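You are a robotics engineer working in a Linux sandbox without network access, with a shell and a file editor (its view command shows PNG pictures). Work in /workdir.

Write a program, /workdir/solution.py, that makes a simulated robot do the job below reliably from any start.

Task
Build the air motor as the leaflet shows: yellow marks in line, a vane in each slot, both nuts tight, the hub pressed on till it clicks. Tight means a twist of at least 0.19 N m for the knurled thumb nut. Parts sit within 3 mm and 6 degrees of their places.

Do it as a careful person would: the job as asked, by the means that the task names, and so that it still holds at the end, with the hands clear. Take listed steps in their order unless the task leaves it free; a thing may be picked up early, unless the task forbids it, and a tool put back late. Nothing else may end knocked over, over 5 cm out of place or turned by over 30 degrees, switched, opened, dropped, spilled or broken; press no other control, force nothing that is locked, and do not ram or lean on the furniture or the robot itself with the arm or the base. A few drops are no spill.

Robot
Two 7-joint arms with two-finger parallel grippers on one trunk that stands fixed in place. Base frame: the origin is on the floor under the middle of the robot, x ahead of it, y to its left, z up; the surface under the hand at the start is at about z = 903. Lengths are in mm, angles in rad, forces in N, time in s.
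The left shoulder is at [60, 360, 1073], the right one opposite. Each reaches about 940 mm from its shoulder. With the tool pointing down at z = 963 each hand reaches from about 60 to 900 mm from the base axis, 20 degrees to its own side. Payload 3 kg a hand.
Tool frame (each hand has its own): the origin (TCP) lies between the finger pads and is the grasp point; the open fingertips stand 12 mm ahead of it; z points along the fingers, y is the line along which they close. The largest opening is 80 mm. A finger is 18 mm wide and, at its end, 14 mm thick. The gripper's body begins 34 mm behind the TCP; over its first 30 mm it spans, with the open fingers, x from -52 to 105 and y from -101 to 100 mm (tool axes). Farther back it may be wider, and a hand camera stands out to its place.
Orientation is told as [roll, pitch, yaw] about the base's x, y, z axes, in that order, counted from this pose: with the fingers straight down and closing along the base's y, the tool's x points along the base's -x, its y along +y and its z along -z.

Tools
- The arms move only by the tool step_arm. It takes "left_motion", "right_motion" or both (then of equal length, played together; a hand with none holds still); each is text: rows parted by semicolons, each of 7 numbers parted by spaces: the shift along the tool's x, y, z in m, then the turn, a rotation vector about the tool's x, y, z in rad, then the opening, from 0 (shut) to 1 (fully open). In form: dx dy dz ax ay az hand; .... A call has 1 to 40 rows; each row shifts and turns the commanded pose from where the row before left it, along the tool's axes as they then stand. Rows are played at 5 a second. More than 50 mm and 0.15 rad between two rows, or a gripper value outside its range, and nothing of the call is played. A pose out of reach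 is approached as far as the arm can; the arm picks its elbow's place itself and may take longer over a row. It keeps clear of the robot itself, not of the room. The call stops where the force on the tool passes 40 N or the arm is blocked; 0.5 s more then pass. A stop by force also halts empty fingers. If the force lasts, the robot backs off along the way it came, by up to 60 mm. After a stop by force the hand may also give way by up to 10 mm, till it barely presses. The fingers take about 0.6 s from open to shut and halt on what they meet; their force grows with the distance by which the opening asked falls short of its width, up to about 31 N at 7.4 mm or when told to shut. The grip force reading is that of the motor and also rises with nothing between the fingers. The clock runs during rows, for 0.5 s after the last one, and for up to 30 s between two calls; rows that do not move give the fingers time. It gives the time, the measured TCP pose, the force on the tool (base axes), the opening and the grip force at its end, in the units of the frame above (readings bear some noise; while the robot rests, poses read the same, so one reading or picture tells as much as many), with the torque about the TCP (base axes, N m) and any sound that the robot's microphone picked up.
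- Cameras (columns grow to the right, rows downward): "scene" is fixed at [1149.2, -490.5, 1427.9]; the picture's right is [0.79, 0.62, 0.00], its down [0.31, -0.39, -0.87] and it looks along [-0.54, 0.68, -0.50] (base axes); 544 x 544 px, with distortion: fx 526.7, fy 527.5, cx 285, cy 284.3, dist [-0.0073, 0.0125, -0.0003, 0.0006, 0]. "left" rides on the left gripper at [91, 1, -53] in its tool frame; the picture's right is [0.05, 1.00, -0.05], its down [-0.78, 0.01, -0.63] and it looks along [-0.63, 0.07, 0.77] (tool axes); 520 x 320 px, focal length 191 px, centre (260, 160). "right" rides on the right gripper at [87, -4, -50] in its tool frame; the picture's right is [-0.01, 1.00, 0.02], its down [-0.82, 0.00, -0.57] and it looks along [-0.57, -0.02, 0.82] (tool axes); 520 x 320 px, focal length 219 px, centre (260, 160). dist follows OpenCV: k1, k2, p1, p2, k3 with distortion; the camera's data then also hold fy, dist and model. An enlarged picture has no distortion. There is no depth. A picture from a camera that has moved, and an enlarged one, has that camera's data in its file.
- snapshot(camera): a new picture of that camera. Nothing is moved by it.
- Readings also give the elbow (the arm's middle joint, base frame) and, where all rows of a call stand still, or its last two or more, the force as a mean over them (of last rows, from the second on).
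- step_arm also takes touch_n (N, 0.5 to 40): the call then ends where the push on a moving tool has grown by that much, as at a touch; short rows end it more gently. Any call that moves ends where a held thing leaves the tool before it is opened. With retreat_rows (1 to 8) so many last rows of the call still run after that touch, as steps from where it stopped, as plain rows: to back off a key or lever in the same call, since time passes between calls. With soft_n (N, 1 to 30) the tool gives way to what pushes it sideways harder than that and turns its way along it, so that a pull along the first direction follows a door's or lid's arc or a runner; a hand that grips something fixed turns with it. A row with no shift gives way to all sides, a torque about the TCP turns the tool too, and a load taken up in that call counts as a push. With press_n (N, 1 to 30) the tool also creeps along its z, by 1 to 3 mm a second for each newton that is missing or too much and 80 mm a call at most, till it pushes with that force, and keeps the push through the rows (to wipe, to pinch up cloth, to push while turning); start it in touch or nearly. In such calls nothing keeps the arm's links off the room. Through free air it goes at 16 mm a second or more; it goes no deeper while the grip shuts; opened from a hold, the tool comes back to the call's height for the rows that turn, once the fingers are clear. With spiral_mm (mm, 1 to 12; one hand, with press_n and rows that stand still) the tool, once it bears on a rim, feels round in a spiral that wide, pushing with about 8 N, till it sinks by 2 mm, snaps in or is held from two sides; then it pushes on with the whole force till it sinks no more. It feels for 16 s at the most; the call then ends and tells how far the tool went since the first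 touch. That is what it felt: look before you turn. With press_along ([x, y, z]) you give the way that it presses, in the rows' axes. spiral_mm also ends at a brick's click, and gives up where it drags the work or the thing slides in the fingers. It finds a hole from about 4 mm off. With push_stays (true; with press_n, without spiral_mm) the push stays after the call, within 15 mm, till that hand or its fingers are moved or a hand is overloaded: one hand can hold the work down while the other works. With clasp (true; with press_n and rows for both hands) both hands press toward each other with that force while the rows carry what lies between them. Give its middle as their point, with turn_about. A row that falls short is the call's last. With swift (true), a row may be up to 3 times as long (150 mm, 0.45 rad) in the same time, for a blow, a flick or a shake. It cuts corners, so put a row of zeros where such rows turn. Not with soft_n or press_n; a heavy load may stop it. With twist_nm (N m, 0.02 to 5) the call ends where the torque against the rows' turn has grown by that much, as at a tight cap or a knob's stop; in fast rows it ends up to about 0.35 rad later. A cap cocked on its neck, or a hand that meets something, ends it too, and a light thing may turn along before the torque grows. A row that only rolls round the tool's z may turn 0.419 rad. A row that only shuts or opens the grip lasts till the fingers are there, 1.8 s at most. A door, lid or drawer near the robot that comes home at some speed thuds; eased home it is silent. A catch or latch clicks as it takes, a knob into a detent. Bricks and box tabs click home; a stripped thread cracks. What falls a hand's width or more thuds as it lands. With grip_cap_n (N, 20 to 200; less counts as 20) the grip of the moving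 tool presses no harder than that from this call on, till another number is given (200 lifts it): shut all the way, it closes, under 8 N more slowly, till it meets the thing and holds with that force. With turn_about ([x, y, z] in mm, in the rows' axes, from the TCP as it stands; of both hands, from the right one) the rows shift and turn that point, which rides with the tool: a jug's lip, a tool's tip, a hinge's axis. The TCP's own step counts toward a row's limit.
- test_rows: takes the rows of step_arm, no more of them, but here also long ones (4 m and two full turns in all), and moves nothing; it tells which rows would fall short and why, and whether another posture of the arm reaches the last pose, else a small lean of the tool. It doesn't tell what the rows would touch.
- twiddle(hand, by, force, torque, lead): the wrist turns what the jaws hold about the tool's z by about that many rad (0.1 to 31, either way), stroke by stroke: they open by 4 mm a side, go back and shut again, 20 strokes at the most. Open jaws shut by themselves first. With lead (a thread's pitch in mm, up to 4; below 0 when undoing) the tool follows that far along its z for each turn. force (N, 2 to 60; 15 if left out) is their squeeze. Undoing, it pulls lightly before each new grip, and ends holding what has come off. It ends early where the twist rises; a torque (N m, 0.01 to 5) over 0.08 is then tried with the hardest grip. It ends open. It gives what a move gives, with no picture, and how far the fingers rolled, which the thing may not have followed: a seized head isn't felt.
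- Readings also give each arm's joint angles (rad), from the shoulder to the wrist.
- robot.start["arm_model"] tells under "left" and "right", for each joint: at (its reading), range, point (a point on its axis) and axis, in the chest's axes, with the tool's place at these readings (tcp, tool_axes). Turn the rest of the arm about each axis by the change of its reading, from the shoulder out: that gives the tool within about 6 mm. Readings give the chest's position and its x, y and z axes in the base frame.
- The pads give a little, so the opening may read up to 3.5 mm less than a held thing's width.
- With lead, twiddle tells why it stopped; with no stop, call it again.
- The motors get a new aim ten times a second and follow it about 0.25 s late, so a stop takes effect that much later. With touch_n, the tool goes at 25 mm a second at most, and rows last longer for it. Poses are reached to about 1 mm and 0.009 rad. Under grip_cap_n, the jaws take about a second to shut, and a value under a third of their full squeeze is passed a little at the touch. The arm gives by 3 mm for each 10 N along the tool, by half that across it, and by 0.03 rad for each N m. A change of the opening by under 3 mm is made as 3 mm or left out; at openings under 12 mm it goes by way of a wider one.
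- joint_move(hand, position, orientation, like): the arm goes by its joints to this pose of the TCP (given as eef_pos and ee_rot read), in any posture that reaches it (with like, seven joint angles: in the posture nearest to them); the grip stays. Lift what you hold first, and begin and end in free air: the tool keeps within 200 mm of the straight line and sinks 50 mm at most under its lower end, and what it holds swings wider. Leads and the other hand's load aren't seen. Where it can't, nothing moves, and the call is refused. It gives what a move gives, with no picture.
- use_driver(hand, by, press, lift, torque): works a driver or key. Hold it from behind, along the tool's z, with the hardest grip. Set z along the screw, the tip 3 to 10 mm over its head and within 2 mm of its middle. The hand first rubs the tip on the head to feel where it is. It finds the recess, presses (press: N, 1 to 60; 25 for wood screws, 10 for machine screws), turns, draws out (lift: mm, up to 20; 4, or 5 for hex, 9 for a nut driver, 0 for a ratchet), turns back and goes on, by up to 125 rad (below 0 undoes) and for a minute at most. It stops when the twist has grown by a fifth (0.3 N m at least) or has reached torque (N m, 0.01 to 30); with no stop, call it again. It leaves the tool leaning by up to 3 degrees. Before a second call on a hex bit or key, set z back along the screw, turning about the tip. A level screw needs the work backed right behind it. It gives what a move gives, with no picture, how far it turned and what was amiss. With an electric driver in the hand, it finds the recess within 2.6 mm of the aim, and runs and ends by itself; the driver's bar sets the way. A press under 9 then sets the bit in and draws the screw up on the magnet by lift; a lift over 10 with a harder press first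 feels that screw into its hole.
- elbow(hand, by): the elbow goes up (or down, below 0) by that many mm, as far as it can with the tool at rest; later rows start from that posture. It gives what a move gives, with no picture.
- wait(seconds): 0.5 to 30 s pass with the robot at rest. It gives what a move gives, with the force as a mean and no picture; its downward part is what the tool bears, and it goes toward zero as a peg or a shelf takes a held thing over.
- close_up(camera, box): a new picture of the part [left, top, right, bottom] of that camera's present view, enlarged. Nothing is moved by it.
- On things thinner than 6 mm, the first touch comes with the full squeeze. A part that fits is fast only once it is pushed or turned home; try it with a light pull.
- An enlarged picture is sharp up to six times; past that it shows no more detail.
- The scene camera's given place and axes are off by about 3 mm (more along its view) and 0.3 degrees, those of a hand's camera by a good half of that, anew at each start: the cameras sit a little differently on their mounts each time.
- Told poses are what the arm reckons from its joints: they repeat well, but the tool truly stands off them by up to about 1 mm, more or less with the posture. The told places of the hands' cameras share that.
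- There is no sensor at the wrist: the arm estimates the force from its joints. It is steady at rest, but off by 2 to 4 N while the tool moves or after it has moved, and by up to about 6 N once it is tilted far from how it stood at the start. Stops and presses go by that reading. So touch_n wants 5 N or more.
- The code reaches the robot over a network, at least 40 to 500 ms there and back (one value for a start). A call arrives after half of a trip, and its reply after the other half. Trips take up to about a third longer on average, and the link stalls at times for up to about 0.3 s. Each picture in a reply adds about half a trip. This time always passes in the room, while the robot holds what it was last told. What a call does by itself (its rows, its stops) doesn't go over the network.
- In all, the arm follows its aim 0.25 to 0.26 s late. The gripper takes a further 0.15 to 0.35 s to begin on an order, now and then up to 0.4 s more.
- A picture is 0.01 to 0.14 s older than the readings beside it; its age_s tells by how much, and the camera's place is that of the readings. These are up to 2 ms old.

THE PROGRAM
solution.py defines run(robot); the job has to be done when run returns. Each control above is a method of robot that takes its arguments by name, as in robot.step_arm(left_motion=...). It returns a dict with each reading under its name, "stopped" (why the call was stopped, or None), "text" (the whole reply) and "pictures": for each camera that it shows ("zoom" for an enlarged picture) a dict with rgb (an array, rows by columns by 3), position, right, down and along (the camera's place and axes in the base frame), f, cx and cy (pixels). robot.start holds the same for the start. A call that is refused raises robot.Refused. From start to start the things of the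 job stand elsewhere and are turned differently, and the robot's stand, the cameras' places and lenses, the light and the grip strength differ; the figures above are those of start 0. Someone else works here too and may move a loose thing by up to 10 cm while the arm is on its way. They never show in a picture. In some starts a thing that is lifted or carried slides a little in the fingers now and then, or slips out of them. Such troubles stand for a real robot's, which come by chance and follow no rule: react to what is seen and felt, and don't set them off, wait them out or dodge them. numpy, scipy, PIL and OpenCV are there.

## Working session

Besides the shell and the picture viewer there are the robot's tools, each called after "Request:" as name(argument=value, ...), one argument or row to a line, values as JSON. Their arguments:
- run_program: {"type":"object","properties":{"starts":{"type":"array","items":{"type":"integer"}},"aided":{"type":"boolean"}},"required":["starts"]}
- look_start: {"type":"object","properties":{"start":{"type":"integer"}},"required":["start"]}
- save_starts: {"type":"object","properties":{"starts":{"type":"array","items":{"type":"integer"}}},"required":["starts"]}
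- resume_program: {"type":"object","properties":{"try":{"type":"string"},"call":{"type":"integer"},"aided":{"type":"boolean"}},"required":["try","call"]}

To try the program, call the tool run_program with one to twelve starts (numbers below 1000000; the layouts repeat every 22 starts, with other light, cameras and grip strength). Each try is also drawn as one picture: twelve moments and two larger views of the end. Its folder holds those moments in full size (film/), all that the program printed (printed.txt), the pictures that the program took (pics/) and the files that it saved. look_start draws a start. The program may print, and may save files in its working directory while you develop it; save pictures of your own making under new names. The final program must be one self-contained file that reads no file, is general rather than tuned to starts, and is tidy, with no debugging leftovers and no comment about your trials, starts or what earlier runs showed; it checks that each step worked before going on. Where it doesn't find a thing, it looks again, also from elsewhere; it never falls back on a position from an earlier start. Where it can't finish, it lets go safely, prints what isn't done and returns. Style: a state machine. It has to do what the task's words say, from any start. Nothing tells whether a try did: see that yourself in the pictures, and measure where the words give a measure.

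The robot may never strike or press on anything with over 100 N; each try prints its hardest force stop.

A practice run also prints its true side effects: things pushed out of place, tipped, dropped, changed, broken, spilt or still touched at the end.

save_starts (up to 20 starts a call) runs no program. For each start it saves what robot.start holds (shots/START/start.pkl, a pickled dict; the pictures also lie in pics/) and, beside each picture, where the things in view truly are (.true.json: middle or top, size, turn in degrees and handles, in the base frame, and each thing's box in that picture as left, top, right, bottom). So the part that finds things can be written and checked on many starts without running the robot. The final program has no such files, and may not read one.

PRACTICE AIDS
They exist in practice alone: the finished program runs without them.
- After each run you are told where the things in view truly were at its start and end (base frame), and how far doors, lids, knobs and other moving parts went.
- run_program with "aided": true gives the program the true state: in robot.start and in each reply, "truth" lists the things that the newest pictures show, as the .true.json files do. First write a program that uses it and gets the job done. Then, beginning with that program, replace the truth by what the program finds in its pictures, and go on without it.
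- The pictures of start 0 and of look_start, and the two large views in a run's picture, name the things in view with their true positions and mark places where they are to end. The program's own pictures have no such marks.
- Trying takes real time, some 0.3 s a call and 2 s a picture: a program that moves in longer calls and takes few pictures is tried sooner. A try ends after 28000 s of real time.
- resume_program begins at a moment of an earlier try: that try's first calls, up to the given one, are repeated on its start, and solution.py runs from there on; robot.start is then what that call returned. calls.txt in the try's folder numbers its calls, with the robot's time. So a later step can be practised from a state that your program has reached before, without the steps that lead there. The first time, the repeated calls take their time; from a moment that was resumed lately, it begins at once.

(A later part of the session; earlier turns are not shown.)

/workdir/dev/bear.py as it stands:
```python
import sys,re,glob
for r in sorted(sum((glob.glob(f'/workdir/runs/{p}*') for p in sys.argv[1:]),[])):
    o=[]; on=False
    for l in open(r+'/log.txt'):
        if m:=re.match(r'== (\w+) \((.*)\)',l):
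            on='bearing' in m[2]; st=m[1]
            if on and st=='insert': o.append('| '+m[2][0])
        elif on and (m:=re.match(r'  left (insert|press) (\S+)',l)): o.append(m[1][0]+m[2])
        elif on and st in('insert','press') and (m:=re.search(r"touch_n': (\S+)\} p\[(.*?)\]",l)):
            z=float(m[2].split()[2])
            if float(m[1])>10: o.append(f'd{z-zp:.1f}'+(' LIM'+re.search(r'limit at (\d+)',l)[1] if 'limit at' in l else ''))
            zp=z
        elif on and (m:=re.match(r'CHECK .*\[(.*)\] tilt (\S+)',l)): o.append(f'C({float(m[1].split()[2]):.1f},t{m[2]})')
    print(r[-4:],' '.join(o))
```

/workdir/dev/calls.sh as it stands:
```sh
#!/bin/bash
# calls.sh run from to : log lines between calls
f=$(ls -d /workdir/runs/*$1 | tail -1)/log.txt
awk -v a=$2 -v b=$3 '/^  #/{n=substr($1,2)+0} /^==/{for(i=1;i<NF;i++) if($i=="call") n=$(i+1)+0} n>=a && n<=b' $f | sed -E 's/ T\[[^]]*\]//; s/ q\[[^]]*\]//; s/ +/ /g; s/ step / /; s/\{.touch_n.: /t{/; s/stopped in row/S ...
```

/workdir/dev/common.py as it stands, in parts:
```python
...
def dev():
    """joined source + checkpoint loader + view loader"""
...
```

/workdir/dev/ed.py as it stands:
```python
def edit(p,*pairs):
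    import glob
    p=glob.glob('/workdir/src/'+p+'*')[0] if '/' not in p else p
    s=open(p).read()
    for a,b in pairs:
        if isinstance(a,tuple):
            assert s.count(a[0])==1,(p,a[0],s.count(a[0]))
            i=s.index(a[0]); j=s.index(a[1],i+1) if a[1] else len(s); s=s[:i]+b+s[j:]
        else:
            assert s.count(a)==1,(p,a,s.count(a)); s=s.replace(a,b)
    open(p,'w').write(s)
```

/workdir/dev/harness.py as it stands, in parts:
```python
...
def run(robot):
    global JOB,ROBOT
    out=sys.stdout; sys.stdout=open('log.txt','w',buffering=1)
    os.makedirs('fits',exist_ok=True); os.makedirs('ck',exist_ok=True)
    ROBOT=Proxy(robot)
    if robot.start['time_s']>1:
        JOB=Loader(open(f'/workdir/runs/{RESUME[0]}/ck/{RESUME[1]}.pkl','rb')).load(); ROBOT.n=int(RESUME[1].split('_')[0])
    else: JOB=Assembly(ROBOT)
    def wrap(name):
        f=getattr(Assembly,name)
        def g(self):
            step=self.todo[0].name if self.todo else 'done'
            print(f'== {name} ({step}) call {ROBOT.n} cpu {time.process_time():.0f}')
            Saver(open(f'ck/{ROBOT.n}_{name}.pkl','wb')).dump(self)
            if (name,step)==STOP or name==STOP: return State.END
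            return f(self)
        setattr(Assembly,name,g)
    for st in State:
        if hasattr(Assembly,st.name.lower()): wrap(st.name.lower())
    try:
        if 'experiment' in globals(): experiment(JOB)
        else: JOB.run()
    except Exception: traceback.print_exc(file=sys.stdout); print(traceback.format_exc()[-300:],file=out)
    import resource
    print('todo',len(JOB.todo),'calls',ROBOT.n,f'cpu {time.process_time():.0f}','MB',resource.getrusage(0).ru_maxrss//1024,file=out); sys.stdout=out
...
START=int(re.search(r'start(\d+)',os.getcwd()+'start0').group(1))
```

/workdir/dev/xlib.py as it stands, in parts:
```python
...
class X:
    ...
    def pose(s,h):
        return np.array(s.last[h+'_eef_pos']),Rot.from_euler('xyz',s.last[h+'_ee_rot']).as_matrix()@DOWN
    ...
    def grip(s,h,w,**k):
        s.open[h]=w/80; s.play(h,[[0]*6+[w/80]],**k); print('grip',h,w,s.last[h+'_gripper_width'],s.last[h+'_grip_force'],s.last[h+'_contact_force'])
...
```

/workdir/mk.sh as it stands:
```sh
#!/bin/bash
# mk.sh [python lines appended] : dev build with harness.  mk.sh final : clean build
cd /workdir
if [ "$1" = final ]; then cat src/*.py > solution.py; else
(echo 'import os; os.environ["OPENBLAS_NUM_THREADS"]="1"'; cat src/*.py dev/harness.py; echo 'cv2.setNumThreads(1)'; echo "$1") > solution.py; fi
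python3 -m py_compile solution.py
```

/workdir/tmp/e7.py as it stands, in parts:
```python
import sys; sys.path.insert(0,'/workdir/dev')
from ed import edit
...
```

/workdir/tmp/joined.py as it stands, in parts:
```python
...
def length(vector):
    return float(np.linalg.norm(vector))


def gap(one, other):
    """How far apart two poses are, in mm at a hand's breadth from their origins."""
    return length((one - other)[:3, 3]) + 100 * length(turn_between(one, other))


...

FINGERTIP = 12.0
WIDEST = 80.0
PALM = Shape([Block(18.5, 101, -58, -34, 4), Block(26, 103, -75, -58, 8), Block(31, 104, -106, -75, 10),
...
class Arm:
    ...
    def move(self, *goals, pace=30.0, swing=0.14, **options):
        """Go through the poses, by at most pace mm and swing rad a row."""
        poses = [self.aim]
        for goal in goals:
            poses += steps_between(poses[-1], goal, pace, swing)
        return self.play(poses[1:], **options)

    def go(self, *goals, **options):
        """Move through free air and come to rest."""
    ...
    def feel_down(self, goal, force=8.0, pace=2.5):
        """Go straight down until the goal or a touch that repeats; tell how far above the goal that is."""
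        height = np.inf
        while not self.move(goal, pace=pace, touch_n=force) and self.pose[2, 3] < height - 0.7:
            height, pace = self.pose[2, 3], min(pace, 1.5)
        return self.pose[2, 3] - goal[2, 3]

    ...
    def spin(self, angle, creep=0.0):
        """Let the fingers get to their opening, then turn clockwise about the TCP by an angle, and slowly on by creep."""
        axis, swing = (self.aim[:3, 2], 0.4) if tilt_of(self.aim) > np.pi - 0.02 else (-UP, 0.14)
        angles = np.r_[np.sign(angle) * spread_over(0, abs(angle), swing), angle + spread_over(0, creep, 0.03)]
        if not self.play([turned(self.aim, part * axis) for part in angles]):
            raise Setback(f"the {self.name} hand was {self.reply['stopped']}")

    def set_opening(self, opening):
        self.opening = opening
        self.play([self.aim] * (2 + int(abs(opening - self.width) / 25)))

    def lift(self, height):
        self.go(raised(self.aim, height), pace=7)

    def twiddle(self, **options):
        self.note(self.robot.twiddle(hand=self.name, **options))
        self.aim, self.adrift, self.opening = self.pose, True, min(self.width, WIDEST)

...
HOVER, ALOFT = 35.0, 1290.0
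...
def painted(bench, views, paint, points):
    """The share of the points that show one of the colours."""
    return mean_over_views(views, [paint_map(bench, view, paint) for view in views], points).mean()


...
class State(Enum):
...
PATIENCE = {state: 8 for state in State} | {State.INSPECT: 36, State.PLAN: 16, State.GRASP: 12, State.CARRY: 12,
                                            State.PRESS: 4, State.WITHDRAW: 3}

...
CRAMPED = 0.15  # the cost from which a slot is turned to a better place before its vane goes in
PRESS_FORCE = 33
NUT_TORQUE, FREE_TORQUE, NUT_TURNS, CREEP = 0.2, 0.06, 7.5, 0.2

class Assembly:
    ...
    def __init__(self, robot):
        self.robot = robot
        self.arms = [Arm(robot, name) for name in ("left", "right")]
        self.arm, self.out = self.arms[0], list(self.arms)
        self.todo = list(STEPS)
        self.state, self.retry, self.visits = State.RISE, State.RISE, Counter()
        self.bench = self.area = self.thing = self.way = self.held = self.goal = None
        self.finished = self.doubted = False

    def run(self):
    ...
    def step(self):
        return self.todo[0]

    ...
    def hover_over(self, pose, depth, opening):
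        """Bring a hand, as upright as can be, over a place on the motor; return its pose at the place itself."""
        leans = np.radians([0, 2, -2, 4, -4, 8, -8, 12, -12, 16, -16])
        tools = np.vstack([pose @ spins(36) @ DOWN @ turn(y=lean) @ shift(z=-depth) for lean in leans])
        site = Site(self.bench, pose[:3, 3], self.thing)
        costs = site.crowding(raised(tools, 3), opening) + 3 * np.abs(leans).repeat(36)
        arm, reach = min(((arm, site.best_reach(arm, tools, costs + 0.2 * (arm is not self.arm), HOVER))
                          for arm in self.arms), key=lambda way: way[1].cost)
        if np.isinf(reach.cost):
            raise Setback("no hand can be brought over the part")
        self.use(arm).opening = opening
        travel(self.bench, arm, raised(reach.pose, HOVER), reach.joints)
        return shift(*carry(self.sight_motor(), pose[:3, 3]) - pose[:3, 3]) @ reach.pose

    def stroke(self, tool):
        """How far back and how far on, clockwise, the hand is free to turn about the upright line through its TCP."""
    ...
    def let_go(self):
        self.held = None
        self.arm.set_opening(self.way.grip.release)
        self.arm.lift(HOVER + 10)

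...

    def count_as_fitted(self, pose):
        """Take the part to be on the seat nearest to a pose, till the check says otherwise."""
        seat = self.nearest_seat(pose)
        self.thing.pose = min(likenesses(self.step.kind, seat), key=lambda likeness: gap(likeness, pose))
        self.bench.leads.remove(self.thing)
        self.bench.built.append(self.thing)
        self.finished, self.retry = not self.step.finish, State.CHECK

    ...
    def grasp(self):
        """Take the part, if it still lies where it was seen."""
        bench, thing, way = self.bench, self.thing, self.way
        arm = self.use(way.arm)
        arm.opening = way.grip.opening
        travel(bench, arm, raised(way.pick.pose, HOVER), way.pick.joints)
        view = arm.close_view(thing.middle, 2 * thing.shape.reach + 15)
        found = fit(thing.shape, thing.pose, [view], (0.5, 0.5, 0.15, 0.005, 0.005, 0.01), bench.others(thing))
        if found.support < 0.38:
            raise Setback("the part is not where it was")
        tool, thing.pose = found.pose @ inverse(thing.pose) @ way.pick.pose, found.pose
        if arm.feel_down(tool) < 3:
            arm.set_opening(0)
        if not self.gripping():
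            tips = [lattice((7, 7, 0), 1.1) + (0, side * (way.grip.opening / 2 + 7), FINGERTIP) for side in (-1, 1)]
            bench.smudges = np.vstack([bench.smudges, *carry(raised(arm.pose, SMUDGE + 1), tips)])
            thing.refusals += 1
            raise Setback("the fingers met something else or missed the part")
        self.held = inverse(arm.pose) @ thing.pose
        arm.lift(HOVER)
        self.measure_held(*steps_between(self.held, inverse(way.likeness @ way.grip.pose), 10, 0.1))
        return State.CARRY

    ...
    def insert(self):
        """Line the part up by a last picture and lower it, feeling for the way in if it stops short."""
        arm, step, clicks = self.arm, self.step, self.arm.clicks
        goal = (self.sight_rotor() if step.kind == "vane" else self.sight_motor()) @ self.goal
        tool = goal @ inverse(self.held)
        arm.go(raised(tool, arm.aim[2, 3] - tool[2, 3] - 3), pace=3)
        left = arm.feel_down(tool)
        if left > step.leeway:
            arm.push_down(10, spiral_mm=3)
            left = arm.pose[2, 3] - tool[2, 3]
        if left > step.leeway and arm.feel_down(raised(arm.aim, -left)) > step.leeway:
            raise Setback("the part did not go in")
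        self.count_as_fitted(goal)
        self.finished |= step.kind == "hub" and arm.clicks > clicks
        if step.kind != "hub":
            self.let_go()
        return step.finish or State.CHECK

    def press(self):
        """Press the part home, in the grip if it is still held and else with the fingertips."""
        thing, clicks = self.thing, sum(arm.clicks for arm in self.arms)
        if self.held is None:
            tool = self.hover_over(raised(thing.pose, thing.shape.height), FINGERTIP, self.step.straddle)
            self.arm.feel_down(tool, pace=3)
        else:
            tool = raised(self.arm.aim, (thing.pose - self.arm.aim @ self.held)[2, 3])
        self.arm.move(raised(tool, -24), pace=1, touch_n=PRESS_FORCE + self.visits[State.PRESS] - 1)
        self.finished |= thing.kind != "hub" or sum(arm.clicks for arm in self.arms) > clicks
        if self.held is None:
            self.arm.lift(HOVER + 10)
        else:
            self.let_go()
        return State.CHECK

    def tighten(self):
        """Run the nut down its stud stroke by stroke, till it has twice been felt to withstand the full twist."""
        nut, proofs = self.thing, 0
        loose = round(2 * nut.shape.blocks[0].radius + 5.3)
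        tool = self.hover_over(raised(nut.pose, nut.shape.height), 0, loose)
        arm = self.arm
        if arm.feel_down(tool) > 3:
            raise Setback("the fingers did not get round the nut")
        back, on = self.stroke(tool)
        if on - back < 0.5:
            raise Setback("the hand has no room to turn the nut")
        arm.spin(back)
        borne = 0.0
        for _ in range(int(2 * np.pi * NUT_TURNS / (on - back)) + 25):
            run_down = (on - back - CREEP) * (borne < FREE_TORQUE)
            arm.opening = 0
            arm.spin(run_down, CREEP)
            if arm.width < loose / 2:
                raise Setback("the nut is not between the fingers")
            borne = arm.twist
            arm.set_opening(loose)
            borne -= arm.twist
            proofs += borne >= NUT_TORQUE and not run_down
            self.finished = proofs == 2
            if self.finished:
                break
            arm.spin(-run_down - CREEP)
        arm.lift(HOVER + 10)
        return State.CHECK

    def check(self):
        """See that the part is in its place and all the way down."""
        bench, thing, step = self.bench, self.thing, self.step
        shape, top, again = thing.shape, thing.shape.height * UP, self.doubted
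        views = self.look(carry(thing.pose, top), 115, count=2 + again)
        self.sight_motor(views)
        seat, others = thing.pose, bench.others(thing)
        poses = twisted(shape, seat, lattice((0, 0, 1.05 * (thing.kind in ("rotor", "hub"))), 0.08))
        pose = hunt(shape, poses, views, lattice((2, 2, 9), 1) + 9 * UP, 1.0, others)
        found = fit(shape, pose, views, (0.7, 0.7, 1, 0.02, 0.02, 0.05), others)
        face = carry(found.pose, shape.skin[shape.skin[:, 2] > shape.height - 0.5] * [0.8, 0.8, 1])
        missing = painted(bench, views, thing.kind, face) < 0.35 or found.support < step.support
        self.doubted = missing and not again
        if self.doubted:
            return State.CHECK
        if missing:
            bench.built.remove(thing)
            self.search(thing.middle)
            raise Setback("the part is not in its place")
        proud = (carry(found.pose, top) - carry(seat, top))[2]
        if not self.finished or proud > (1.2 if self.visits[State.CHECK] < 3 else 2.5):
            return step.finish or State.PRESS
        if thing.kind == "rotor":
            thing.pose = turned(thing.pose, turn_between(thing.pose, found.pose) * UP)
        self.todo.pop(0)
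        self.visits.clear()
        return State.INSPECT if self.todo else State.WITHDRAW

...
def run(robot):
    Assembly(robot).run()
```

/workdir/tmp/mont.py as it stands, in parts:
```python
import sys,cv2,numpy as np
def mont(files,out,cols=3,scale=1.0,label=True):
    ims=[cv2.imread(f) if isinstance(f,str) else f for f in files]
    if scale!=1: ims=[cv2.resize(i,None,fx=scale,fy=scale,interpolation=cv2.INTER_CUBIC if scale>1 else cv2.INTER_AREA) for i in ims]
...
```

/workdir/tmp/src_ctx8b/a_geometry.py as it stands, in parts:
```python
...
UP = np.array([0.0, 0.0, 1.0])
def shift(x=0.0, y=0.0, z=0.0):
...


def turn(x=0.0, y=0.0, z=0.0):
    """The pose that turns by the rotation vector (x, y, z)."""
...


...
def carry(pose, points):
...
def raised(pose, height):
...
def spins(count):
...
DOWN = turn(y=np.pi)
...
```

```bash
cd /workdir
cat runs/02[89]*/log.txt | grep ^CHECK | sed -E 's/vane [0-9]/vane/; s/nut [0-9]/nut/; s/(lower|upper|end) //' | awk '{k=$2; s[k]=s[k]" "substr($4,2)"/"($6=="1.00"?"1":substr($6,2))} END{for(k in s) print k":"s[k]}' | cut -c1-900
```

```text
rotor: .70/1 .78/1 .68/1 .84/1 .78/1 .82/1 .77/1 .77/1 .63/1 .65/1 .78/1 .72/1 .63/1 .77/1 .69/1 .83/1 .74/1 .70/1 .68/1 .79/1 .74/1
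vane: .44/.96 .61/.96 .48/.92 .45/.80 .49/.88 .48/.68 .47/.58 .50/.86 .49/.96 .45/.84 .55/.77 .49/.80 .63/.82 .51/.84 .59/.80 .67/.82 .39/.70 .45/.70 .46/.74 .46/.78 .52/.82 .41/.82 .47/.86 .48/.80 .50/.88 .54/.82 .51/.94 .58/.86 .56/.94 .52/.86 .49/.76 .51/.80 .57/.96 .56/.98 .51/.98 .65/.96 .59/.88 .53/.82 .00/1 .60/.93 .50/.90 .51/.98 .61/.98 .45/.96 .51/.98 .51/.90 .40/.66 .48/.72 .37/.66 .55/.89 .57/.88 .49/.98 .49/.93 .65/.96 .46/.92 .45/.88 .42/.88 .56/.94 .58/.88 .41/.98 .43/.96 .48/.98 .52/.98 .47/1 .62/.96 .52/.96 .54/.94 .52/.96 .63/.96 .46/.80 .35/.70 .44/.72 .39/.64
nut: .61/.97 .61/.99 .51/.97 .36/.96 .37/.95 .64/.96 .62/.96 .57/.99 .64/.96 .61/.98 .56/.97 .65/.96 .60/.96 .71/.95 .66/.96 .54/.95 .58/.97 .67/.94 .53/.97 .29/.95 .58/.95 .33/.93 .63/.97 .65/.97 .68/.97 .70/.96 .55/.95 .52/.96 .57/.97 .56/.97 .64/.96 .58/.97 .65/.96 .52/.97 .52/.97 .57/.97 .55/.97 .67/.97 .62/1 .60/.97 .64/.51 .56/.96
plate: .86/.99 .93/1 .94/.99 .85/1 .89/1 .89/.99 .86/.99 .92/.99 .92/.99 .91/.99 .94/.99 .72/.98 .96/1 .91/.96 .80/1 .85/.99 .89/.98 .92/.98 .85/.98
hub: .59/.93 .60/.99 .44/1 .71/1 .38/.94 .31/.97 .70/1 .72/1 .65/1 .63/1 .57/.98
bearing: .84/1 .85/1 .87/1 .83/1 .92/1 .83/1 .84/1 .84/1 .88/1 .88/1 .88/1 .85/1 .89/1 .86/1 .97/1 .80/1 .94/1 .81/1 .84/1 .82/1 .83/1 .73/1 .82/1 .89/1 .62/1 .63/1 .60/1 .87/1 .84/1 .82/1 .86/1 .83/1 .83/1 .83/1 .89/1 .94/1 .79/1 .81/1 .86/1 .89/1 .71/1 .72/1 .72/1 .88/1 .86/1 .88/1 .72/1 .49/1 .46/1 .95/1 .91/1 .83/1 .85/1 .92/1 .89/1 .82/1 .72/1
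cylinder: .80/.59 .88/.60 .87/.51 .76/.52 .87/.60 .85/.57 .94/.59 .84/.33 .74/.35 .92/.45 .86/.60 .71/.61 .93/.60 .69/.53 .80/.58 .85/.56 .82/.59 .93/.60 .91/.54 .86/.60
```

```bash
cd /workdir && cat > tmp/e.py <<'E'
import sys; sys.path.insert(0,'/workdir/dev')
from ed import edit
edit('h_',
('''        """Bring a hand, as upright as can be, over a place on the motor; return its pose at the place itself."""
        leans = np.radians([0, 2, -2, 4, -4, 8, -8, 12, -12, 16, -16])
        tools = np.vstack([pose @ spins(36) @ DOWN @ turn(y=lean) @ shift(z=-depth) for lean in leans])
''','''        """Bring a hand, as upright as can be, over a place on the motor; return its pose at the place itself.

        Fingertips that lean meet the place with their lower edge.
        """
        leans = np.radians([0, 2, -2, 4, -4, 8, -8, 12, -12, 16, -16])
        edges = TIP_EDGE * np.clip(leans / leans[3], -1, 1) * (depth == FINGERTIP)
        tools = np.vstack([pose @ spins(36) @ DOWN @ turn(y=lean) @ shift(edge, 0, -depth) for lean, edge in zip(leans, edges)])
'''),
('''        if arm.feel_down(tool) < 3:
            arm.set_opening(0)
''','''        if arm.feel_down(tool) < max(FINGERTIP - way.grip.depth + 2 * min(thing.refusals - 1, 1), 3):
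            arm.set_opening(0)
'''),
('''    def count_as_fitted(self, pose):
        """Take the part to be on the seat nearest to a pose, till the check says otherwise."""
''','''    def count_as_fitted(self, pose, doubt=1.0):
        """Take the part to be on the seat nearest to a pose, till the check says otherwise."""
'''),
("self.finished, self.retry = not self.step.finish, State.CHECK","self.finished, self.doubt, self.retry = not self.step.finish, doubt, State.CHECK"),
("        self.finished = self.doubted = False\n","        self.finished, self.missed, self.doubt = False, False, 1.0\n"),
('''        self.count_as_fitted(goal)
        self.finished |= step.kind == "hub" and arm.clicks > clicks
        if step.kind != "hub":
''','''        self.count_as_fitted(goal, doubt=0.6)
        self.finished |= step.kind == "hub" and arm.clicks > clicks
        if step.finish is not State.PRESS:
'''),
(("    def press(self):","    def tighten(self):"),'''    def press(self):
        """Press the part home: first in the grip, as far as that goes, and then with the fingertips."""
        thing, clicks, in_grip = self.thing, sum(arm.clicks for arm in self.arms), self.held is not None
        if in_grip:
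            tool = raised(self.arm.aim, (thing.pose - self.arm.aim @ self.held)[2, 3])
        else:
            tool = self.hover_over(raised(thing.pose, thing.shape.height), FINGERTIP, self.step.straddle)
            self.arm.feel_down(tool, pace=3)
        starting = in_grip and thing.kind == "bearing"
        force = START_FORCE if starting else min(PRESS_FORCE + 2 * self.visits[State.CHECK], 38)
        self.arm.move(raised(tool, -24), pace=1, touch_n=force)
        if thing.kind == "hub":
            self.finished |= sum(arm.clicks for arm in self.arms) > clicks
        else:
            self.finished = self.arm.pose[2, 3] - tool[2, 3] < 3
        if in_grip:
            self.let_go()
        else:
            self.arm.lift(HOVER + 10)
        return State.PRESS if starting else State.CHECK

'''),
("thing.shape.height * UP, self.doubted","thing.shape.height * UP, self.missed"),
('''        missing = painted(bench, views, thing.kind, face) < 0.35 or found.support < step.support
        self.doubted = missing and not again
        if self.doubted:
''','''        missing = min(painted(bench, views, thing.kind, face) / 0.35, found.support / step.support) < self.doubt
        self.missed = missing and not again
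        if self.missed:
'''),
("PRESS_FORCE = 33\n","START_FORCE, PRESS_FORCE = 22, 33\n"),
("State.PRESS: 4,","State.PRESS: 7,"),
)
edit('d_',("FINGERTIP = 12.0\n","FINGERTIP, TIP_EDGE = 12.0, 8.0\n"))
E
python3 tmp/e.py && cat > tmp/t1.py <<'E'
import sys; sys.path.insert(0,'/workdir/dev')
from common import *
G=dev(); globals().update(G)
T=DOWN@turn(y=0.14)@shift(8,0,-12)
print(carry(T,np.array([[8,0,12],[-8,0,12.]])))
E
python3 tmp/t1.py; sed -n '/^def steps_between/,/^$/p;/^def spread_over/,/^$/p;/^def gap/,/^$/p;/^def lattice/,/^$/p' src/a_geometry.py; ls runs/029_start2247/ck | sort -n | head -12 | tr '\n' ' '; ls runs/029_start2257/ck | grep insert | sort -n | tr '\n' ' '
```

```text
2246 l sup 0.66 [-0.5   0.53  6.5 ] 3.3 axis in base [0.04 0.04] tool [-0.06  0.01] short 6.4
2247 l sup 0.72 [0.04 0.06 2.82] 15.4 axis in base [-0.12 -0.24] tool [-0.06 -0.25] short 5.1
2247 u sup 0.74 [ 0.04  0.56 20.65] 0.9 axis in base [0.01 0.01] tool [-0.01 -0.01] short 8.0
2248 l sup 0.73 [-0.98 -0.67  6.31] 3.6 axis in base [-0.04  0.05] tool [-0.09 -0.01] short 4.4
2248 u sup 0.80 [ 0.09  0.63 24.12] 0.9 axis in base [0.01 0.01] tool [-0.08 -0.01] short 7.8
2249 l sup 0.71 [-0.31 -0.03  5.14] 3.4 axis in base [-0.05  0.02] tool [-0.06  0.02] short 6.4
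2251 l sup 0.67 [0.85 0.99 4.1 ] 2.3 axis in base [0.04 0.02] tool [ 0.02 -0.03] short 5.0
2251 u sup 0.76 [ 0.14 -0.13 21.09] 0.9 axis in base [0.01 0.01] tool [-0.   -0.02] short 5.2
2254 l sup 0.65 [1.1  0.98 4.02] 3.7 axis in base [0.05 0.04] tool [ 0.02 -0.06] short 5.3
2254 u sup 0.64 [ 0.05 -0.16 21.42] 1.9 axis in base [0.03 0.02] tool [ 0.01 -0.03] short 4.0
2255 l sup 0.78 [0.12 0.11 6.08] 0.7 axis in base [0.01 0.01] tool [0.01 0.  ] short 5.8
2255 u sup 0.80 [ 0.    0.02 22.5 ] 1.3 axis in base [0.   0.02] tool [-0.02 -0.01] short 7.3
2257 l sup 0.72 [-0.08  0.96  3.89] 16.0 axis in base [0.08 0.26] tool [-0.26  0.25] short 8.5
2257 u sup 0.80 [-0.39  0.05 21.22] 1.5 axis in base [-0.    0.03] tool [-0.17  0.01] short 7.4
2258 l sup 0.84 [-0.82  0.65  5.4 ] 2.8 axis in base [0.04 0.03] tool [0.05 0.  ] short 5.5
2258 u sup 0.81 [ 0.25  0.07 23.04] 0.2 axis in base [ 0. -0.] tool [-0.01 -0.  ] short 5.4
2260 l sup 0.72 [0.25 0.02 5.12] 2.5 axis in base [0.03 0.03] tool [ 0.   -0.04] short 4.5
2260 u sup 0.75 [ 0.92  0.59 20.8 ] 0.7 axis in base [ 0.01 -0.  ] tool [ 0.01 -0.01] short 4.7
2263 l sup 0.81 [0.17 0.01 5.91] 0.7 axis in base [0.01 0.01] tool [-0.01 -0.01] short 5.2
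2263 u sup 0.80 [ 0.59  0.3  22.48] 1.2 axis in base [0.02 0.01] tool [0.   0.02] short 4.2
2264 l sup 0.79 [ 0.15 -0.04  3.75] 9.9 axis in base [-0.02  0.17] tool [-0.09  0.15] short 7.2
2264 u sup 0.82 [ 0.44  0.45 22.29] 1.0 axis in base [ 0.02 -0.  ] tool [-0.01  0.01] short 5.4
def steps_between(start, end, pace, swing):
    """Poses up to the end, at most pace mm and swing rad apart."""
    way, twist = (end - start)[:3, 3], turn_between(start, end)
    count = int(max(length(way) / pace, length(twist) / swing)) + 1
    return [shift(*way * share) @ turned(start, twist * share) for share in np.arange(1, count + 1) / count]

def gap(one, other):
    """How far apart two poses are, in mm at a hand's breadth from their origins."""
    return length((one - other)[:3, 3]) + 100 * length(turn_between(one, other))

def spread_over(low, high, step):
    return np.linspace(low, high, int(np.ceil((high - low) / step)) + 1)

def lattice(half_sizes, step):
    """The points of a grid round the origin."""
    lines = [np.arange(-int(half / step), int(half / step) + 1) * float(step) for half in half_sizes]
    return np.stack(np.meshgrid(*lines, indexing="ij"), -1).reshape(-1, len(lines))

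0_rise.pkl 4_find_base.pkl 15_survey.pkl 59_inspect.pkl 63_grasp.pkl 63_plan.pkl 71_carry.pkl 73_insert.pkl 78_press.pkl 84_check.pkl 88_press.pkl 94_check.pkl 73_insert.pkl 130_insert.pkl 180_insert.pkl 207_insert.pkl 234_insert.pkl 261_insert.pkl 289_insert.pkl 329_insert.pkl 350_insert.pkl Traceback (most recent call last):
  File "/workdir/tmp/e.py", line 67, in <module>
    edit('d_',("FINGERTIP = 12.0\n","FINGERTIP, TIP_EDGE = 12.0, 8.0\n"))
    ~~~~^^^^^^^^^^^^^^^^^^^^^^^^^^^^^^^^^^^^^^^^^^^^^^^^^^^^^^^^^^^^^^^^^
  File "/workdir/dev/ed.py", line 10, in edit
    assert s.count(a)==1,(p,a,s.count(a)); s=s.replace(a,b)
           ^^^^^^^^^^^^^
AssertionError: ('/workdir/src/d_bench.py', 'FINGERTIP = 12.0\n', 0)
```

```bash
cd /workdir && cat > tmp/e.py <<'E'
import sys; sys.path.insert(0,'/workdir/dev')
from ed import edit
edit('b_',("FINGERTIP = 12.0\n","FINGERTIP, TIP_EDGE = 12.0, 8.0\n"))
edit('h_',("        self.arm.move(raised(tool, -24), pace=1, touch_n=force)\n","        self.arm.bear_down(raised(tool, -24), force)\n"))
edit('e_',("    def push_down(self",'''    def bear_down(self, goal, force):
        """Go slowly toward a goal, in one call, till the push has grown by a force."""
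        self.move(goal, pace=max(gap(self.aim, goal) / 39, 1), touch_n=force)

    def push_down(self'''))
E
python3 tmp/e.py; cat > tmp/t1.py <<'E'
import sys; sys.path.insert(0,'/workdir/dev')
from common import *
G=dev(); globals().update(G)
T=DOWN@turn(y=0.14)@shift(8,0,-12)
print(carry(T,np.array([[8,0,12],[-8,0,12.]])))
E
python3 tmp/t1.py
sed -i 's/^    else: JOB=Assembly(ROBOT)/    else: JOB=Assembly(ROBOT)\n    for k,v in dict(missed=False,doubt=1.0).items(): JOB.__dict__.setdefault(k,v)/' dev/harness.py
./mk.sh "MAXCALLS=130; RESUME=(f'029_start{START}','73_insert'); STOP=('inspect','rotor')"
```

```text
[[-15.84   0.     2.23]
 [  0.     0.     0.  ]]
```

Request:
resume_program(
  try="029_start2247",
  call=73,
  aided=true,
)

```text
start 2247: the program ran to its end; ended at 203 s after 16 calls; force stops 0; side effects: none; picture: runs/030_start2247/film.png
truly, at the start (base frame, mm): ball bearing middle [662.0, 247.0, 919.0], turned -78.0 degrees; ball bearing middle [648.0, 312.0, 919.0], turned -78.0 degrees; slotted rotor middle [702.0, 354.0, 946.0], turned -46.0 degrees; red motor cylinder middle [811.0, 350.0, 928.0], turned -166.0 degrees; rotor vane middle [664.0, 208.0, 927.0], turned 119.0 degrees; rotor vane middle [675.0, 169.0, 927.0], turned 102.0 degrees; rotor vane middle [705.0, 106.0, 927.0], turned 95.0 degrees; rotor vane middle [683.0, 67.0, 927.0], turned 86.0 degrees; motor end plate middle [852.0, -40.0, 922.0], turned 101.0 degrees; knurled thumb nut middle [666.0, 118.0, 916.0], turned -50.0 degrees; knurled thumb nut middle [749.0, -102.0, 916.0], turned 71.0 degrees; orange drive hub middle [895.0, 15.0, 919.0], turned -22.0 degrees; motor leaflet middle [644.0, 621.0, 1030.0], turned -79.0 degrees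; vice screw bar middle [642.0, -331.0, 943.0], turned to 0.0 degrees (shut 0.0, open 200.0); pipe plug middle [846.0, 451.0, 903.0], turned -42.0 degrees; motor kit board middle [760.0, 142.0, 908.0], turned -78.0 degrees
truly, at the end (base frame, mm): ball bearing middle [788.0, 148.0, 935.0], turned -145.0 degrees; ball bearing middle [648.0, 312.0, 919.0], turned -78.0 degrees; slotted rotor middle [702.0, 354.0, 946.0], turned -46.0 degrees; red motor cylinder middle [812.0, 350.0, 928.0], turned -166.0 degrees; rotor vane middle [664.0, 208.0, 927.0], turned 119.0 degrees; rotor vane middle [675.0, 169.0, 927.0], turned 102.0 degrees; rotor vane middle [706.0, 106.0, 927.0], turned 95.0 degrees; rotor vane middle [683.0, 67.0, 927.0], turned 86.0 degrees; motor end plate middle [852.0, -40.0, 922.0], turned 101.0 degrees; knurled thumb nut middle [666.0, 118.0, 916.0], turned -50.0 degrees; knurled thumb nut middle [749.0, -102.0, 916.0], turned 71.0 degrees; orange drive hub middle [897.0, 16.0, 919.0], turned 34.0 degrees; air motor base middle [788.0, 148.0, 955.0], turned -78.0 degrees; motor kit board middle [760.0, 142.0, 908.0], turned -78.0 degrees; short air tube middle [977.0, 201.0, 903.0], turned 96.0 degrees; pipe plug middle [899.0, 356.0, 903.0], turned 18.0 degrees
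truly, parts that move: vice screw bar turns from 0 (shut) to 200 (open) degrees: 0 at the start, 0 to 0 on the way, 0 at the end; vice jaw slides from 0 (shut) to 80 (open) mm: 0 at the start, 0 to 0 on the way, 0 at the end
todo 11 calls 89 cpu 3 MB 163
```

Request:
resume_program(
  try="029_start2257",
  call=73,
  aided=true,
)

```text
start 2257: the program ran to its end; ended at 188 s after 15 calls; force stops 0; side effects: none; picture: runs/031_start2257/film.png
truly, at the start (base frame, mm): ball bearing middle [677.0, 143.0, 916.0], turned -81.0 degrees; ball bearing middle [667.0, 209.0, 916.0], turned -132.0 degrees; slotted rotor middle [843.0, 251.0, 943.0], turned -60.0 degrees; red motor cylinder middle [722.0, 275.0, 925.0], turned -161.0 degrees; rotor vane middle [698.0, 98.0, 924.0], turned 87.0 degrees; rotor vane middle [678.0, 36.0, 924.0], turned 111.0 degrees; rotor vane middle [710.0, 14.0, 924.0], turned 89.0 degrees; rotor vane middle [712.0, -20.0, 924.0], turned 89.0 degrees; motor end plate middle [855.0, -145.0, 919.0], turned 106.0 degrees; knurled thumb nut middle [803.0, 170.0, 913.0], turned -5.0 degrees; knurled thumb nut middle [732.0, -217.0, 913.0], turned -104.0 degrees; orange drive hub middle [652.0, -101.0, 905.0], turned -169.0 degrees; vice screw bar middle [629.0, -433.0, 940.0], turned to 0.0 degrees (shut 0.0, open 200.0); vice jaw middle [703.0, -421.0, 963.0], slid to 0.0 (shut 0.0, open 80.0); motor leaflet middle [682.0, 577.0, 1027.0], turned -78.0 degrees; motor kit board middle [770.0, 34.0, 905.0], turned -81.0 degrees
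truly, at the end (base frame, mm): ball bearing middle [798.0, 38.0, 932.0], turned -110.0 degrees; ball bearing middle [667.0, 208.0, 916.0], turned -132.0 degrees; slotted rotor middle [843.0, 250.0, 943.0], turned -60.0 degrees; red motor cylinder middle [723.0, 275.0, 925.0], turned -161.0 degrees; rotor vane middle [698.0, 98.0, 924.0], turned 87.0 degrees; rotor vane middle [678.0, 36.0, 924.0], turned 111.0 degrees; rotor vane middle [710.0, 14.0, 924.0], turned 89.0 degrees; rotor vane middle [712.0, -20.0, 924.0], turned 89.0 degrees; motor end plate middle [855.0, -145.0, 919.0], turned 106.0 degrees; knurled thumb nut middle [803.0, 170.0, 913.0], turned -5.0 degrees; knurled thumb nut middle [732.0, -217.0, 913.0], turned -104.0 degrees; orange drive hub middle [652.0, -101.0, 905.0], turned -169.0 degrees; air motor base middle [798.0, 38.0, 952.0], turned -81.0 degrees; motor kit board middle [770.0, 34.0, 905.0], turned -81.0 degrees; open-ended two-port block middle [959.0, 181.0, 907.0], turned -83.0 degrees; short air tube middle [990.0, 82.0, 900.0], turned 93.0 degrees
truly, parts that move: vice screw bar turns from 0 (shut) to 200 (open) degrees: 0 at the start, 0 to 0 on the way, 0 at the end; vice jaw slides from 0 (shut) to 80 (open) mm: 0 at the start, 0 to 0 on the way, 0 at the end
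todo 11 calls 88 cpu 3 MB 165
```

```bash
cd /workdir && for s in 2247 2257; do dev/calls.sh $s 73 90 120 | grep -v "sight_motor\|w80\|w79"; done
```

```text
== insert (lower bearing) call 73
 #75 165s l 3r p[788.6 147.1 962.4] F[ 0.1 2. -2.3] w25.2 g36 
 #76 167s l 4r t{8.0} p[788.6 147.3 953.7] F[-0.6 3.3 0.7] w25.2 g36 
 left insert 1.3
== press (lower bearing) call 76
 #77 171s l 29r t{22} p[788.3 147.1 951.9] F[-2.2 4.3 1.5] w25.2 g36 STOP 18 : touch
 #78 173s l 2r p[788.1 147.2 951.8] F[ 0.3 3.1 -1.7] w33.3 g0 
 #79 175s l 8r p[789.2 146.9 996. ] F[ 0.1 1.3 -1.7] w33.3 g0 
== press (lower bearing) call 79
 #80 178s l 8r p[789.4 147.7 986.3] F[-0.8 2.1 -0.4] w16.2 g0 
 #82 182s l 12r t{8.0} p[789.6 146.9 957. ] F[-0.2 1.2 1.1] w16.2 g0 STOP 12 : touch
 #83 184s l 4r t{8.0} p[789.7 146.8 956.6] F[-2.5 2.1 8.1] w15.9 g0 
 left press 5.0
 #84 189s l 24r t{33} p[790.5 146.8 951.3] F[-6.5 3.6 35. ] w16.5 g2 
 #85 191s l 8r p[790. 147. 971.6] F[-0.8 1.2 -1.8] w16.2 g0 
== check (lower bearing) call 85
 fit004 check ['bearing'] sup 0.70 d[ 0.08 -0.03 -0.72] r[-0.35 0.34 0.42] at[787.78 148.08 935.3 ] tilt 0.5
CHECK lower bearing sup 0.70 paint 1.00 [ 0.1 -0.01 -0.72] tilt 0.5
== inspect (rotor) call 89
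Not done: rotor, cylinder, vane 1, vane 2, vane 3, vane 4, end plate, upper bearing, nut 1, nut 2, hub
== insert (lower bearing) call 73
 #75 154s l 3r p[795.9 39.2 961.4] F[-0.3 -0.5 -1.6] w24.7 g39 
 #76 156s l 4r t{8.0} p[796.2 39.7 951.1] F[-1.4 -0.8 1. ] w24.7 g39 
 left insert -0.6
== press (lower bearing) call 76
 #77 161s l 33r t{22} p[796.4 39.9 949.2] F[ 0.5 -0.9 1.4] w24.7 g39 STOP 20 : touch
 #78 162s l 2r p[795.9 38.9 949.3] F[-1.7 -0.4 2.6] w32.6 g0 
 #79 164s l 8r p[796.4 38.8 993.7] F[-0.8 -0.6 -0.8] w32.6 g0 
== press (lower bearing) call 79
 #80 167s l 8r p[801.9 33.3 983.6] F[-0.7 1. 1.2] w15.7 g0 
 #82 170s l 12r t{8.0} p[802.6 33.1 955.1] F[-3.8 0.3 7.4] w15.7 g1 
 left press 6.0
 #83 176s l 25r t{33} p[803.2 32.9 949.4] F[-7.9 3.3 33.4] w15.7 g0 
 #84 178s l 8r p[802. 32.7 969.9] F[-1.7 -1.3 -1.8] w15.7 g0 
== check (lower bearing) call 84
 fit004 check ['bearing'] sup 0.87 d[ 0.17 0.04 -0.43] r[-0.25 0.22 -0.84] at[797.7 38. 931.55] tilt 0.3
CHECK lower bearing sup 0.87 paint 1.00 [ 0.19 0.06 -0.43] tilt 0.3
== inspect (rotor) call 88
Not done: rotor, cylinder, vane 1, vane 2, vane 3, vane 4, end plate, upper bearing, nut 1, nut 2, hub
```

```bash
cd /workdir && cat > tmp/e.py <<'E'
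import sys; sys.path.insert(0,'/workdir/dev')
from ed import edit
edit('h_',("raised(tool, -24), force","raised(tool, -28), force"))
edit('e_',('''till the push has grown by a force."""
        self.move(goal, pace=max(gap(self.aim, goal) / 39, 1), touch_n=force)
''','''till the push has grown by a force; then ease off."""
        if self.move(goal, pace=max(gap(self.aim, goal) / 39, 1), touch_n=force):
            self.move(raised(self.aim, (self.pose - self.aim)[2, 3]), pace=5)
'''))
E
python3 tmp/e.py
cat > tmp/x.py <<'E'
MAXCALLS=640
RESUME=(f'029_start{START}',{2257:'350_insert',2254:'418_tighten'}[START]); STOP=('inspect','nut 1')
def experiment(self):
    if START==2257: return self.run()
    nut = self.thing
    loose = round(2 * nut.shape.blocks[0].radius + 5.3)
    tool = self.hover_over(raised(nut.pose, nut.shape.height), 0, loose)
    arm = self.arm
    arm.feel_down(tool)
    back, on = self.stroke(tool)
    def y():
        t=min([t for t in arm.reply['truth'] if 'nut' in t['name']],key=lambda t:length(np.array(t['centre'])-nut.middle)); return t['yaw']
    print('EXP stroke',back,on,y())
    arm.spin(back)
    for k in range(24):
        arm.opening=0; arm.spin(0,0.2); a,w=arm.twist,arm.width
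        arm.set_opening(loose); print('EXP phase',k,f'{a-arm.twist:.2f}',w,y())
        arm.spin(-0.2+0.04)
    t0=arm.twist; arm.set_opening(0)
    for k in range(24):
        arm.spin(0.03); print('EXP step',k,f'{arm.twist-t0:.2f}',arm.width,y())
    for k in range(3):
        arm.spin(0.0); print('EXP rest',k,f'{arm.twist-t0:.2f}',arm.width,y())
    arm.set_opening(loose); print('EXP open',f'{arm.twist-t0:.2f}'); arm.spin(-0.72)
    for k in range(12):
        arm.opening=0; arm.set_opening(0); arm.spin(0.2); a,w=arm.twist,arm.width
        arm.set_opening(loose); print('EXP fast',k,f'{a-arm.twist:.2f}',w,y())
        arm.spin(-0.2+0.04)
    arm.lift(40)
    tools=[tool@turn(z=a) for a in np.arange(-1.6,1.6,0.05)]
    tool=max(tools,key=lambda t:abs(t[:3,1]@self.bench.base.pose[:3,1]))
    arm.go(raised(tool,40)); arm.feel_down(tool)
    for tq in (0.15,0.2,0.2,0.25,0.25,0.3,0.4,0.6):
        arm.twiddle(by=0.4,lead=1.0,torque=tq,force=30); print('EXP twiddle',tq,y())
        arm.opening=loose; arm.go(tool)
    arm.lift(40)
E
./mk.sh "$(cat tmp/x.py)"; ls runs/029_start2254/ck | grep 418
```

```text
418_tighten.pkl
```

Request:
resume_program(
  try="029_start2257",
  call=350,
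  aided=true,
)

```text
start 2257: the simulator could not run this start; take another
```

Request:
resume_program(
  try="029_start2254",
  call=418,
  aided=true,
)

```text
start 2254: the program ran to its end; ended at 1283 s after 174 calls; force stops 0; side effects: none; picture: runs/033_start2254/film.png
truly, at the start (base frame, mm): ball bearing middle [608.0, 8.0, 914.0], turned -89.0 degrees; ball bearing middle [606.0, 76.0, 914.0], turned -168.0 degrees; slotted rotor middle [611.0, 143.0, 941.0], turned 73.0 degrees; red motor cylinder middle [733.0, 110.0, 922.0], turned -86.0 degrees; rotor vane middle [585.0, -55.0, 922.0], turned 83.0 degrees; rotor vane middle [600.0, -76.0, 922.0], turned -92.0 degrees; rotor vane middle [585.0, -145.0, 922.0], turned 81.0 degrees; rotor vane middle [599.0, -195.0, 922.0], turned 88.0 degrees; motor end plate middle [745.0, -301.0, 917.0], turned -61.0 degrees; knurled thumb nut middle [651.0, -258.0, 911.0], turned -156.0 degrees; knurled thumb nut middle [719.0, -364.0, 911.0], turned -13.0 degrees; orange drive hub middle [843.0, -265.0, 902.0], turned -118.0 degrees; vice jaw middle [564.0, -558.0, 960.0], slid to 0.0 (shut 0.0, open 80.0); motor leaflet middle [643.0, 421.0, 1024.0], turned -90.0 degrees; vice screw bar middle [489.0, -560.0, 938.0], turned to 0.0 degrees (shut 0.0, open 200.0); air motor base middle [717.0, -114.0, 951.0], turned -89.0 degrees
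truly, at the end (base frame, mm): ball bearing middle [717.0, -114.0, 930.0], turned -85.0 degrees; ball bearing middle [717.0, -114.0, 981.0], turned 161.0 degrees; slotted rotor middle [717.0, -114.0, 965.0], turned -88.0 degrees; red motor cylinder middle [717.0, -114.0, 953.0], turned -90.0 degrees; rotor vane middle [731.0, -114.0, 953.0], turned 3.0 degrees; rotor vane middle [717.0, -128.0, 953.0], turned -90.0 degrees; rotor vane middle [703.0, -115.0, 953.0], turned 180.0 degrees; rotor vane middle [716.0, -99.0, 953.0], turned -91.0 degrees; motor end plate middle [717.0, -114.0, 978.0], turned -89.0 degrees; knurled thumb nut middle [717.0, -153.0, 992.0], turned 9.0 degrees; knurled thumb nut middle [719.0, -364.0, 911.0], turned -13.0 degrees; orange drive hub middle [843.0, -265.0, 902.0], turned -118.0 degrees; air motor base middle [717.0, -114.0, 951.0], turned -89.0 degrees; motor kit board middle [688.0, -115.0, 903.0], turned -89.0 degrees; short air tube middle [912.0, -95.0, 897.0], turned 85.0 degrees; long air tube middle [953.0, -130.0, 897.0], turned 90.0 degrees
truly, parts that move: vice jaw slides from 0 (shut) to 80 (open) mm: 0 at the start, 0 to 0 on the way, 0 at the end; vice screw bar turns from 0 (shut) to 200 (open) degrees: 0 at the start, 0 to 0 on the way, 0 at the end
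todo 3 calls 592 cpu 4 MB 112
```

```bash
cd /workdir && L=runs/033_start2254/log.txt; grep "EXP stroke" $L; for k in phase step rest open fast; do echo -n "$k: "; grep "EXP $k" $L | awk '{printf "%s(%s,%s) ", $4,$5,$6} END{print $3}'; done; grep "twid" $L | sed -E 's/ q\[[^]]*\]//; s/ F\[[^]]*\]//; s/\{.*\}//' | cut -c1-220; ls runs/032*
```

```text
EXP stroke -0.9 3.5000000000000004 14.0
phase: 0.10(21.6,14.0) 0.02(21.4,14.0) 0.06(21.4,14.0) -0.04(21.4,14.0) 0.04(21.2,14.0) 0.12(21.2,14.0) 0.20(21.2,14.0) 0.22(21.4,13.0) 0.27(21.4,13.0) 0.20(21.4,13.0) 0.17(21.6,13.0) 0.19(21.6,12.0) 0.13(21.6,12.0) 0.13(21.6,12.0) 0.09(21.6,12.0) 0.05(21.4,12.0) 0.04(21.4,12.0) 0.05(21.4,12.0) 0.02(21.4,12.0) 0.07(21.2,12.0) 0.14(21.2,12.0) 0.26(21.2,11.0) 0.19(21.4,11.0) 0.20(21.4,11.0) 23
step: 0.08(21.4,11.0) 0.20(21.2,11.0) 0.24(21.2,11.0) 0.24(21.4,11.0) 0.13(21.4,10.0) 0.17(21.4,10.0) 0.10(21.6,10.0) 0.16(21.6,10.0) 0.23(21.6,10.0) 0.18(21.6,10.0) 0.09(21.6,10.0) 0.14(21.6,10.0) 0.08(21.6,10.0) 0.12(21.4,10.0) 0.10(21.4,10.0) 0.05(21.2,10.0) -0.06(21.2,10.0) -0.02(21.2,10.0) 0.09(21.2,10.0) 0.15(21.2,10.0) 0.16(21.2,10.0) 0.14(21.2,10.0) 0.12(21.4,10.0) 0.08(21.4,10.0) 23
rest: 0.03(21.4,10.0) 0.01(21.4,10.0) 0.00(21.4,10.0) 2
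open: (,) -0.10
fast: 0.16(21.4,10.0) 0.11(21.4,10.0) 0.10(21.6,9.0) 0.02(21.6,9.0) 0.09(21.6,9.0) 0.05(21.6,9.0) 0.00(21.6,9.0) -0.06(21.4,9.0) -0.05(21.4,9.0) -0.07(21.4,9.0) 0.08(21.4,9.0) 0.18(21.4,9.0) 11
  #576 1204s twid r 1r  p[ 717.1 -152.5 1000.3] T[0.27 0.23 0.19] w34.3 g0 fingers rolled: 0.017 / strokes: 2 / stopped: the twist at the wrist rose to the torque asked for
EXP twiddle 0.15 9.0
  #578 1218s twid r 1r  p[ 717.1 -152.6 1000.7] T[ 0.24 -0.03  0.3 ] w34.3 g0 fingers rolled: 0.017 / strokes: 2 / stopped: the twist at the wrist rose to the torque asked for
EXP twiddle 0.2 9.0
  #580 1231s twid r 1r  p[ 717.1 -152.5 1000.7] T[ 0.32 -0.07  0.11] w34.3 g0 fingers rolled: 0.017 / strokes: 2 / stopped: the twist at the wrist rose to the torque asked for
EXP twiddle 0.2 9.0
  #582 1244s twid r 1r  p[ 717.1 -152.3 1000.9] T[ 0.17 -0.22  0.03] w34.3 g0 fingers rolled: 0.14 / strokes: 2 / stopped: the twist at the wrist rose to the torque asked for
EXP twiddle 0.25 9.0
  #584 1257s twid r 1r  p[ 717.2 -152.4 1000.7] T[0.3  0.13 0.22] w34.3 g0 fingers rolled: 0.017 / strokes: 2 / stopped: the twist at the wrist rose to the torque asked for
EXP twiddle 0.25 9.0
  #586 1265s twid r 1r  p[ 717.3 -152.3 1000.7] T[ 0.16 -0.02  0.1 ] w33.6 g0 fingers rolled: 0.401 / strokes: 1
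EXP twiddle 0.3 9.0
  #588 1272s twid r 1r  p[ 716.9 -152.7 1000.7] T[ 0.25 -0.11  0.13] w33.6 g0 fingers rolled: 0.401 / strokes: 1
EXP twiddle 0.4 9.0
  #590 1280s twid r 1r  p[ 716.8 -153.  1000.1] T[ 0.2  -0.12  0.1 ] w33.8 g0 fingers rolled: 0.401 / strokes: 1
EXP twiddle 0.6 9.0
ck
fits
log.txt
pics
printed.txt
solution.py
views.pkl
```

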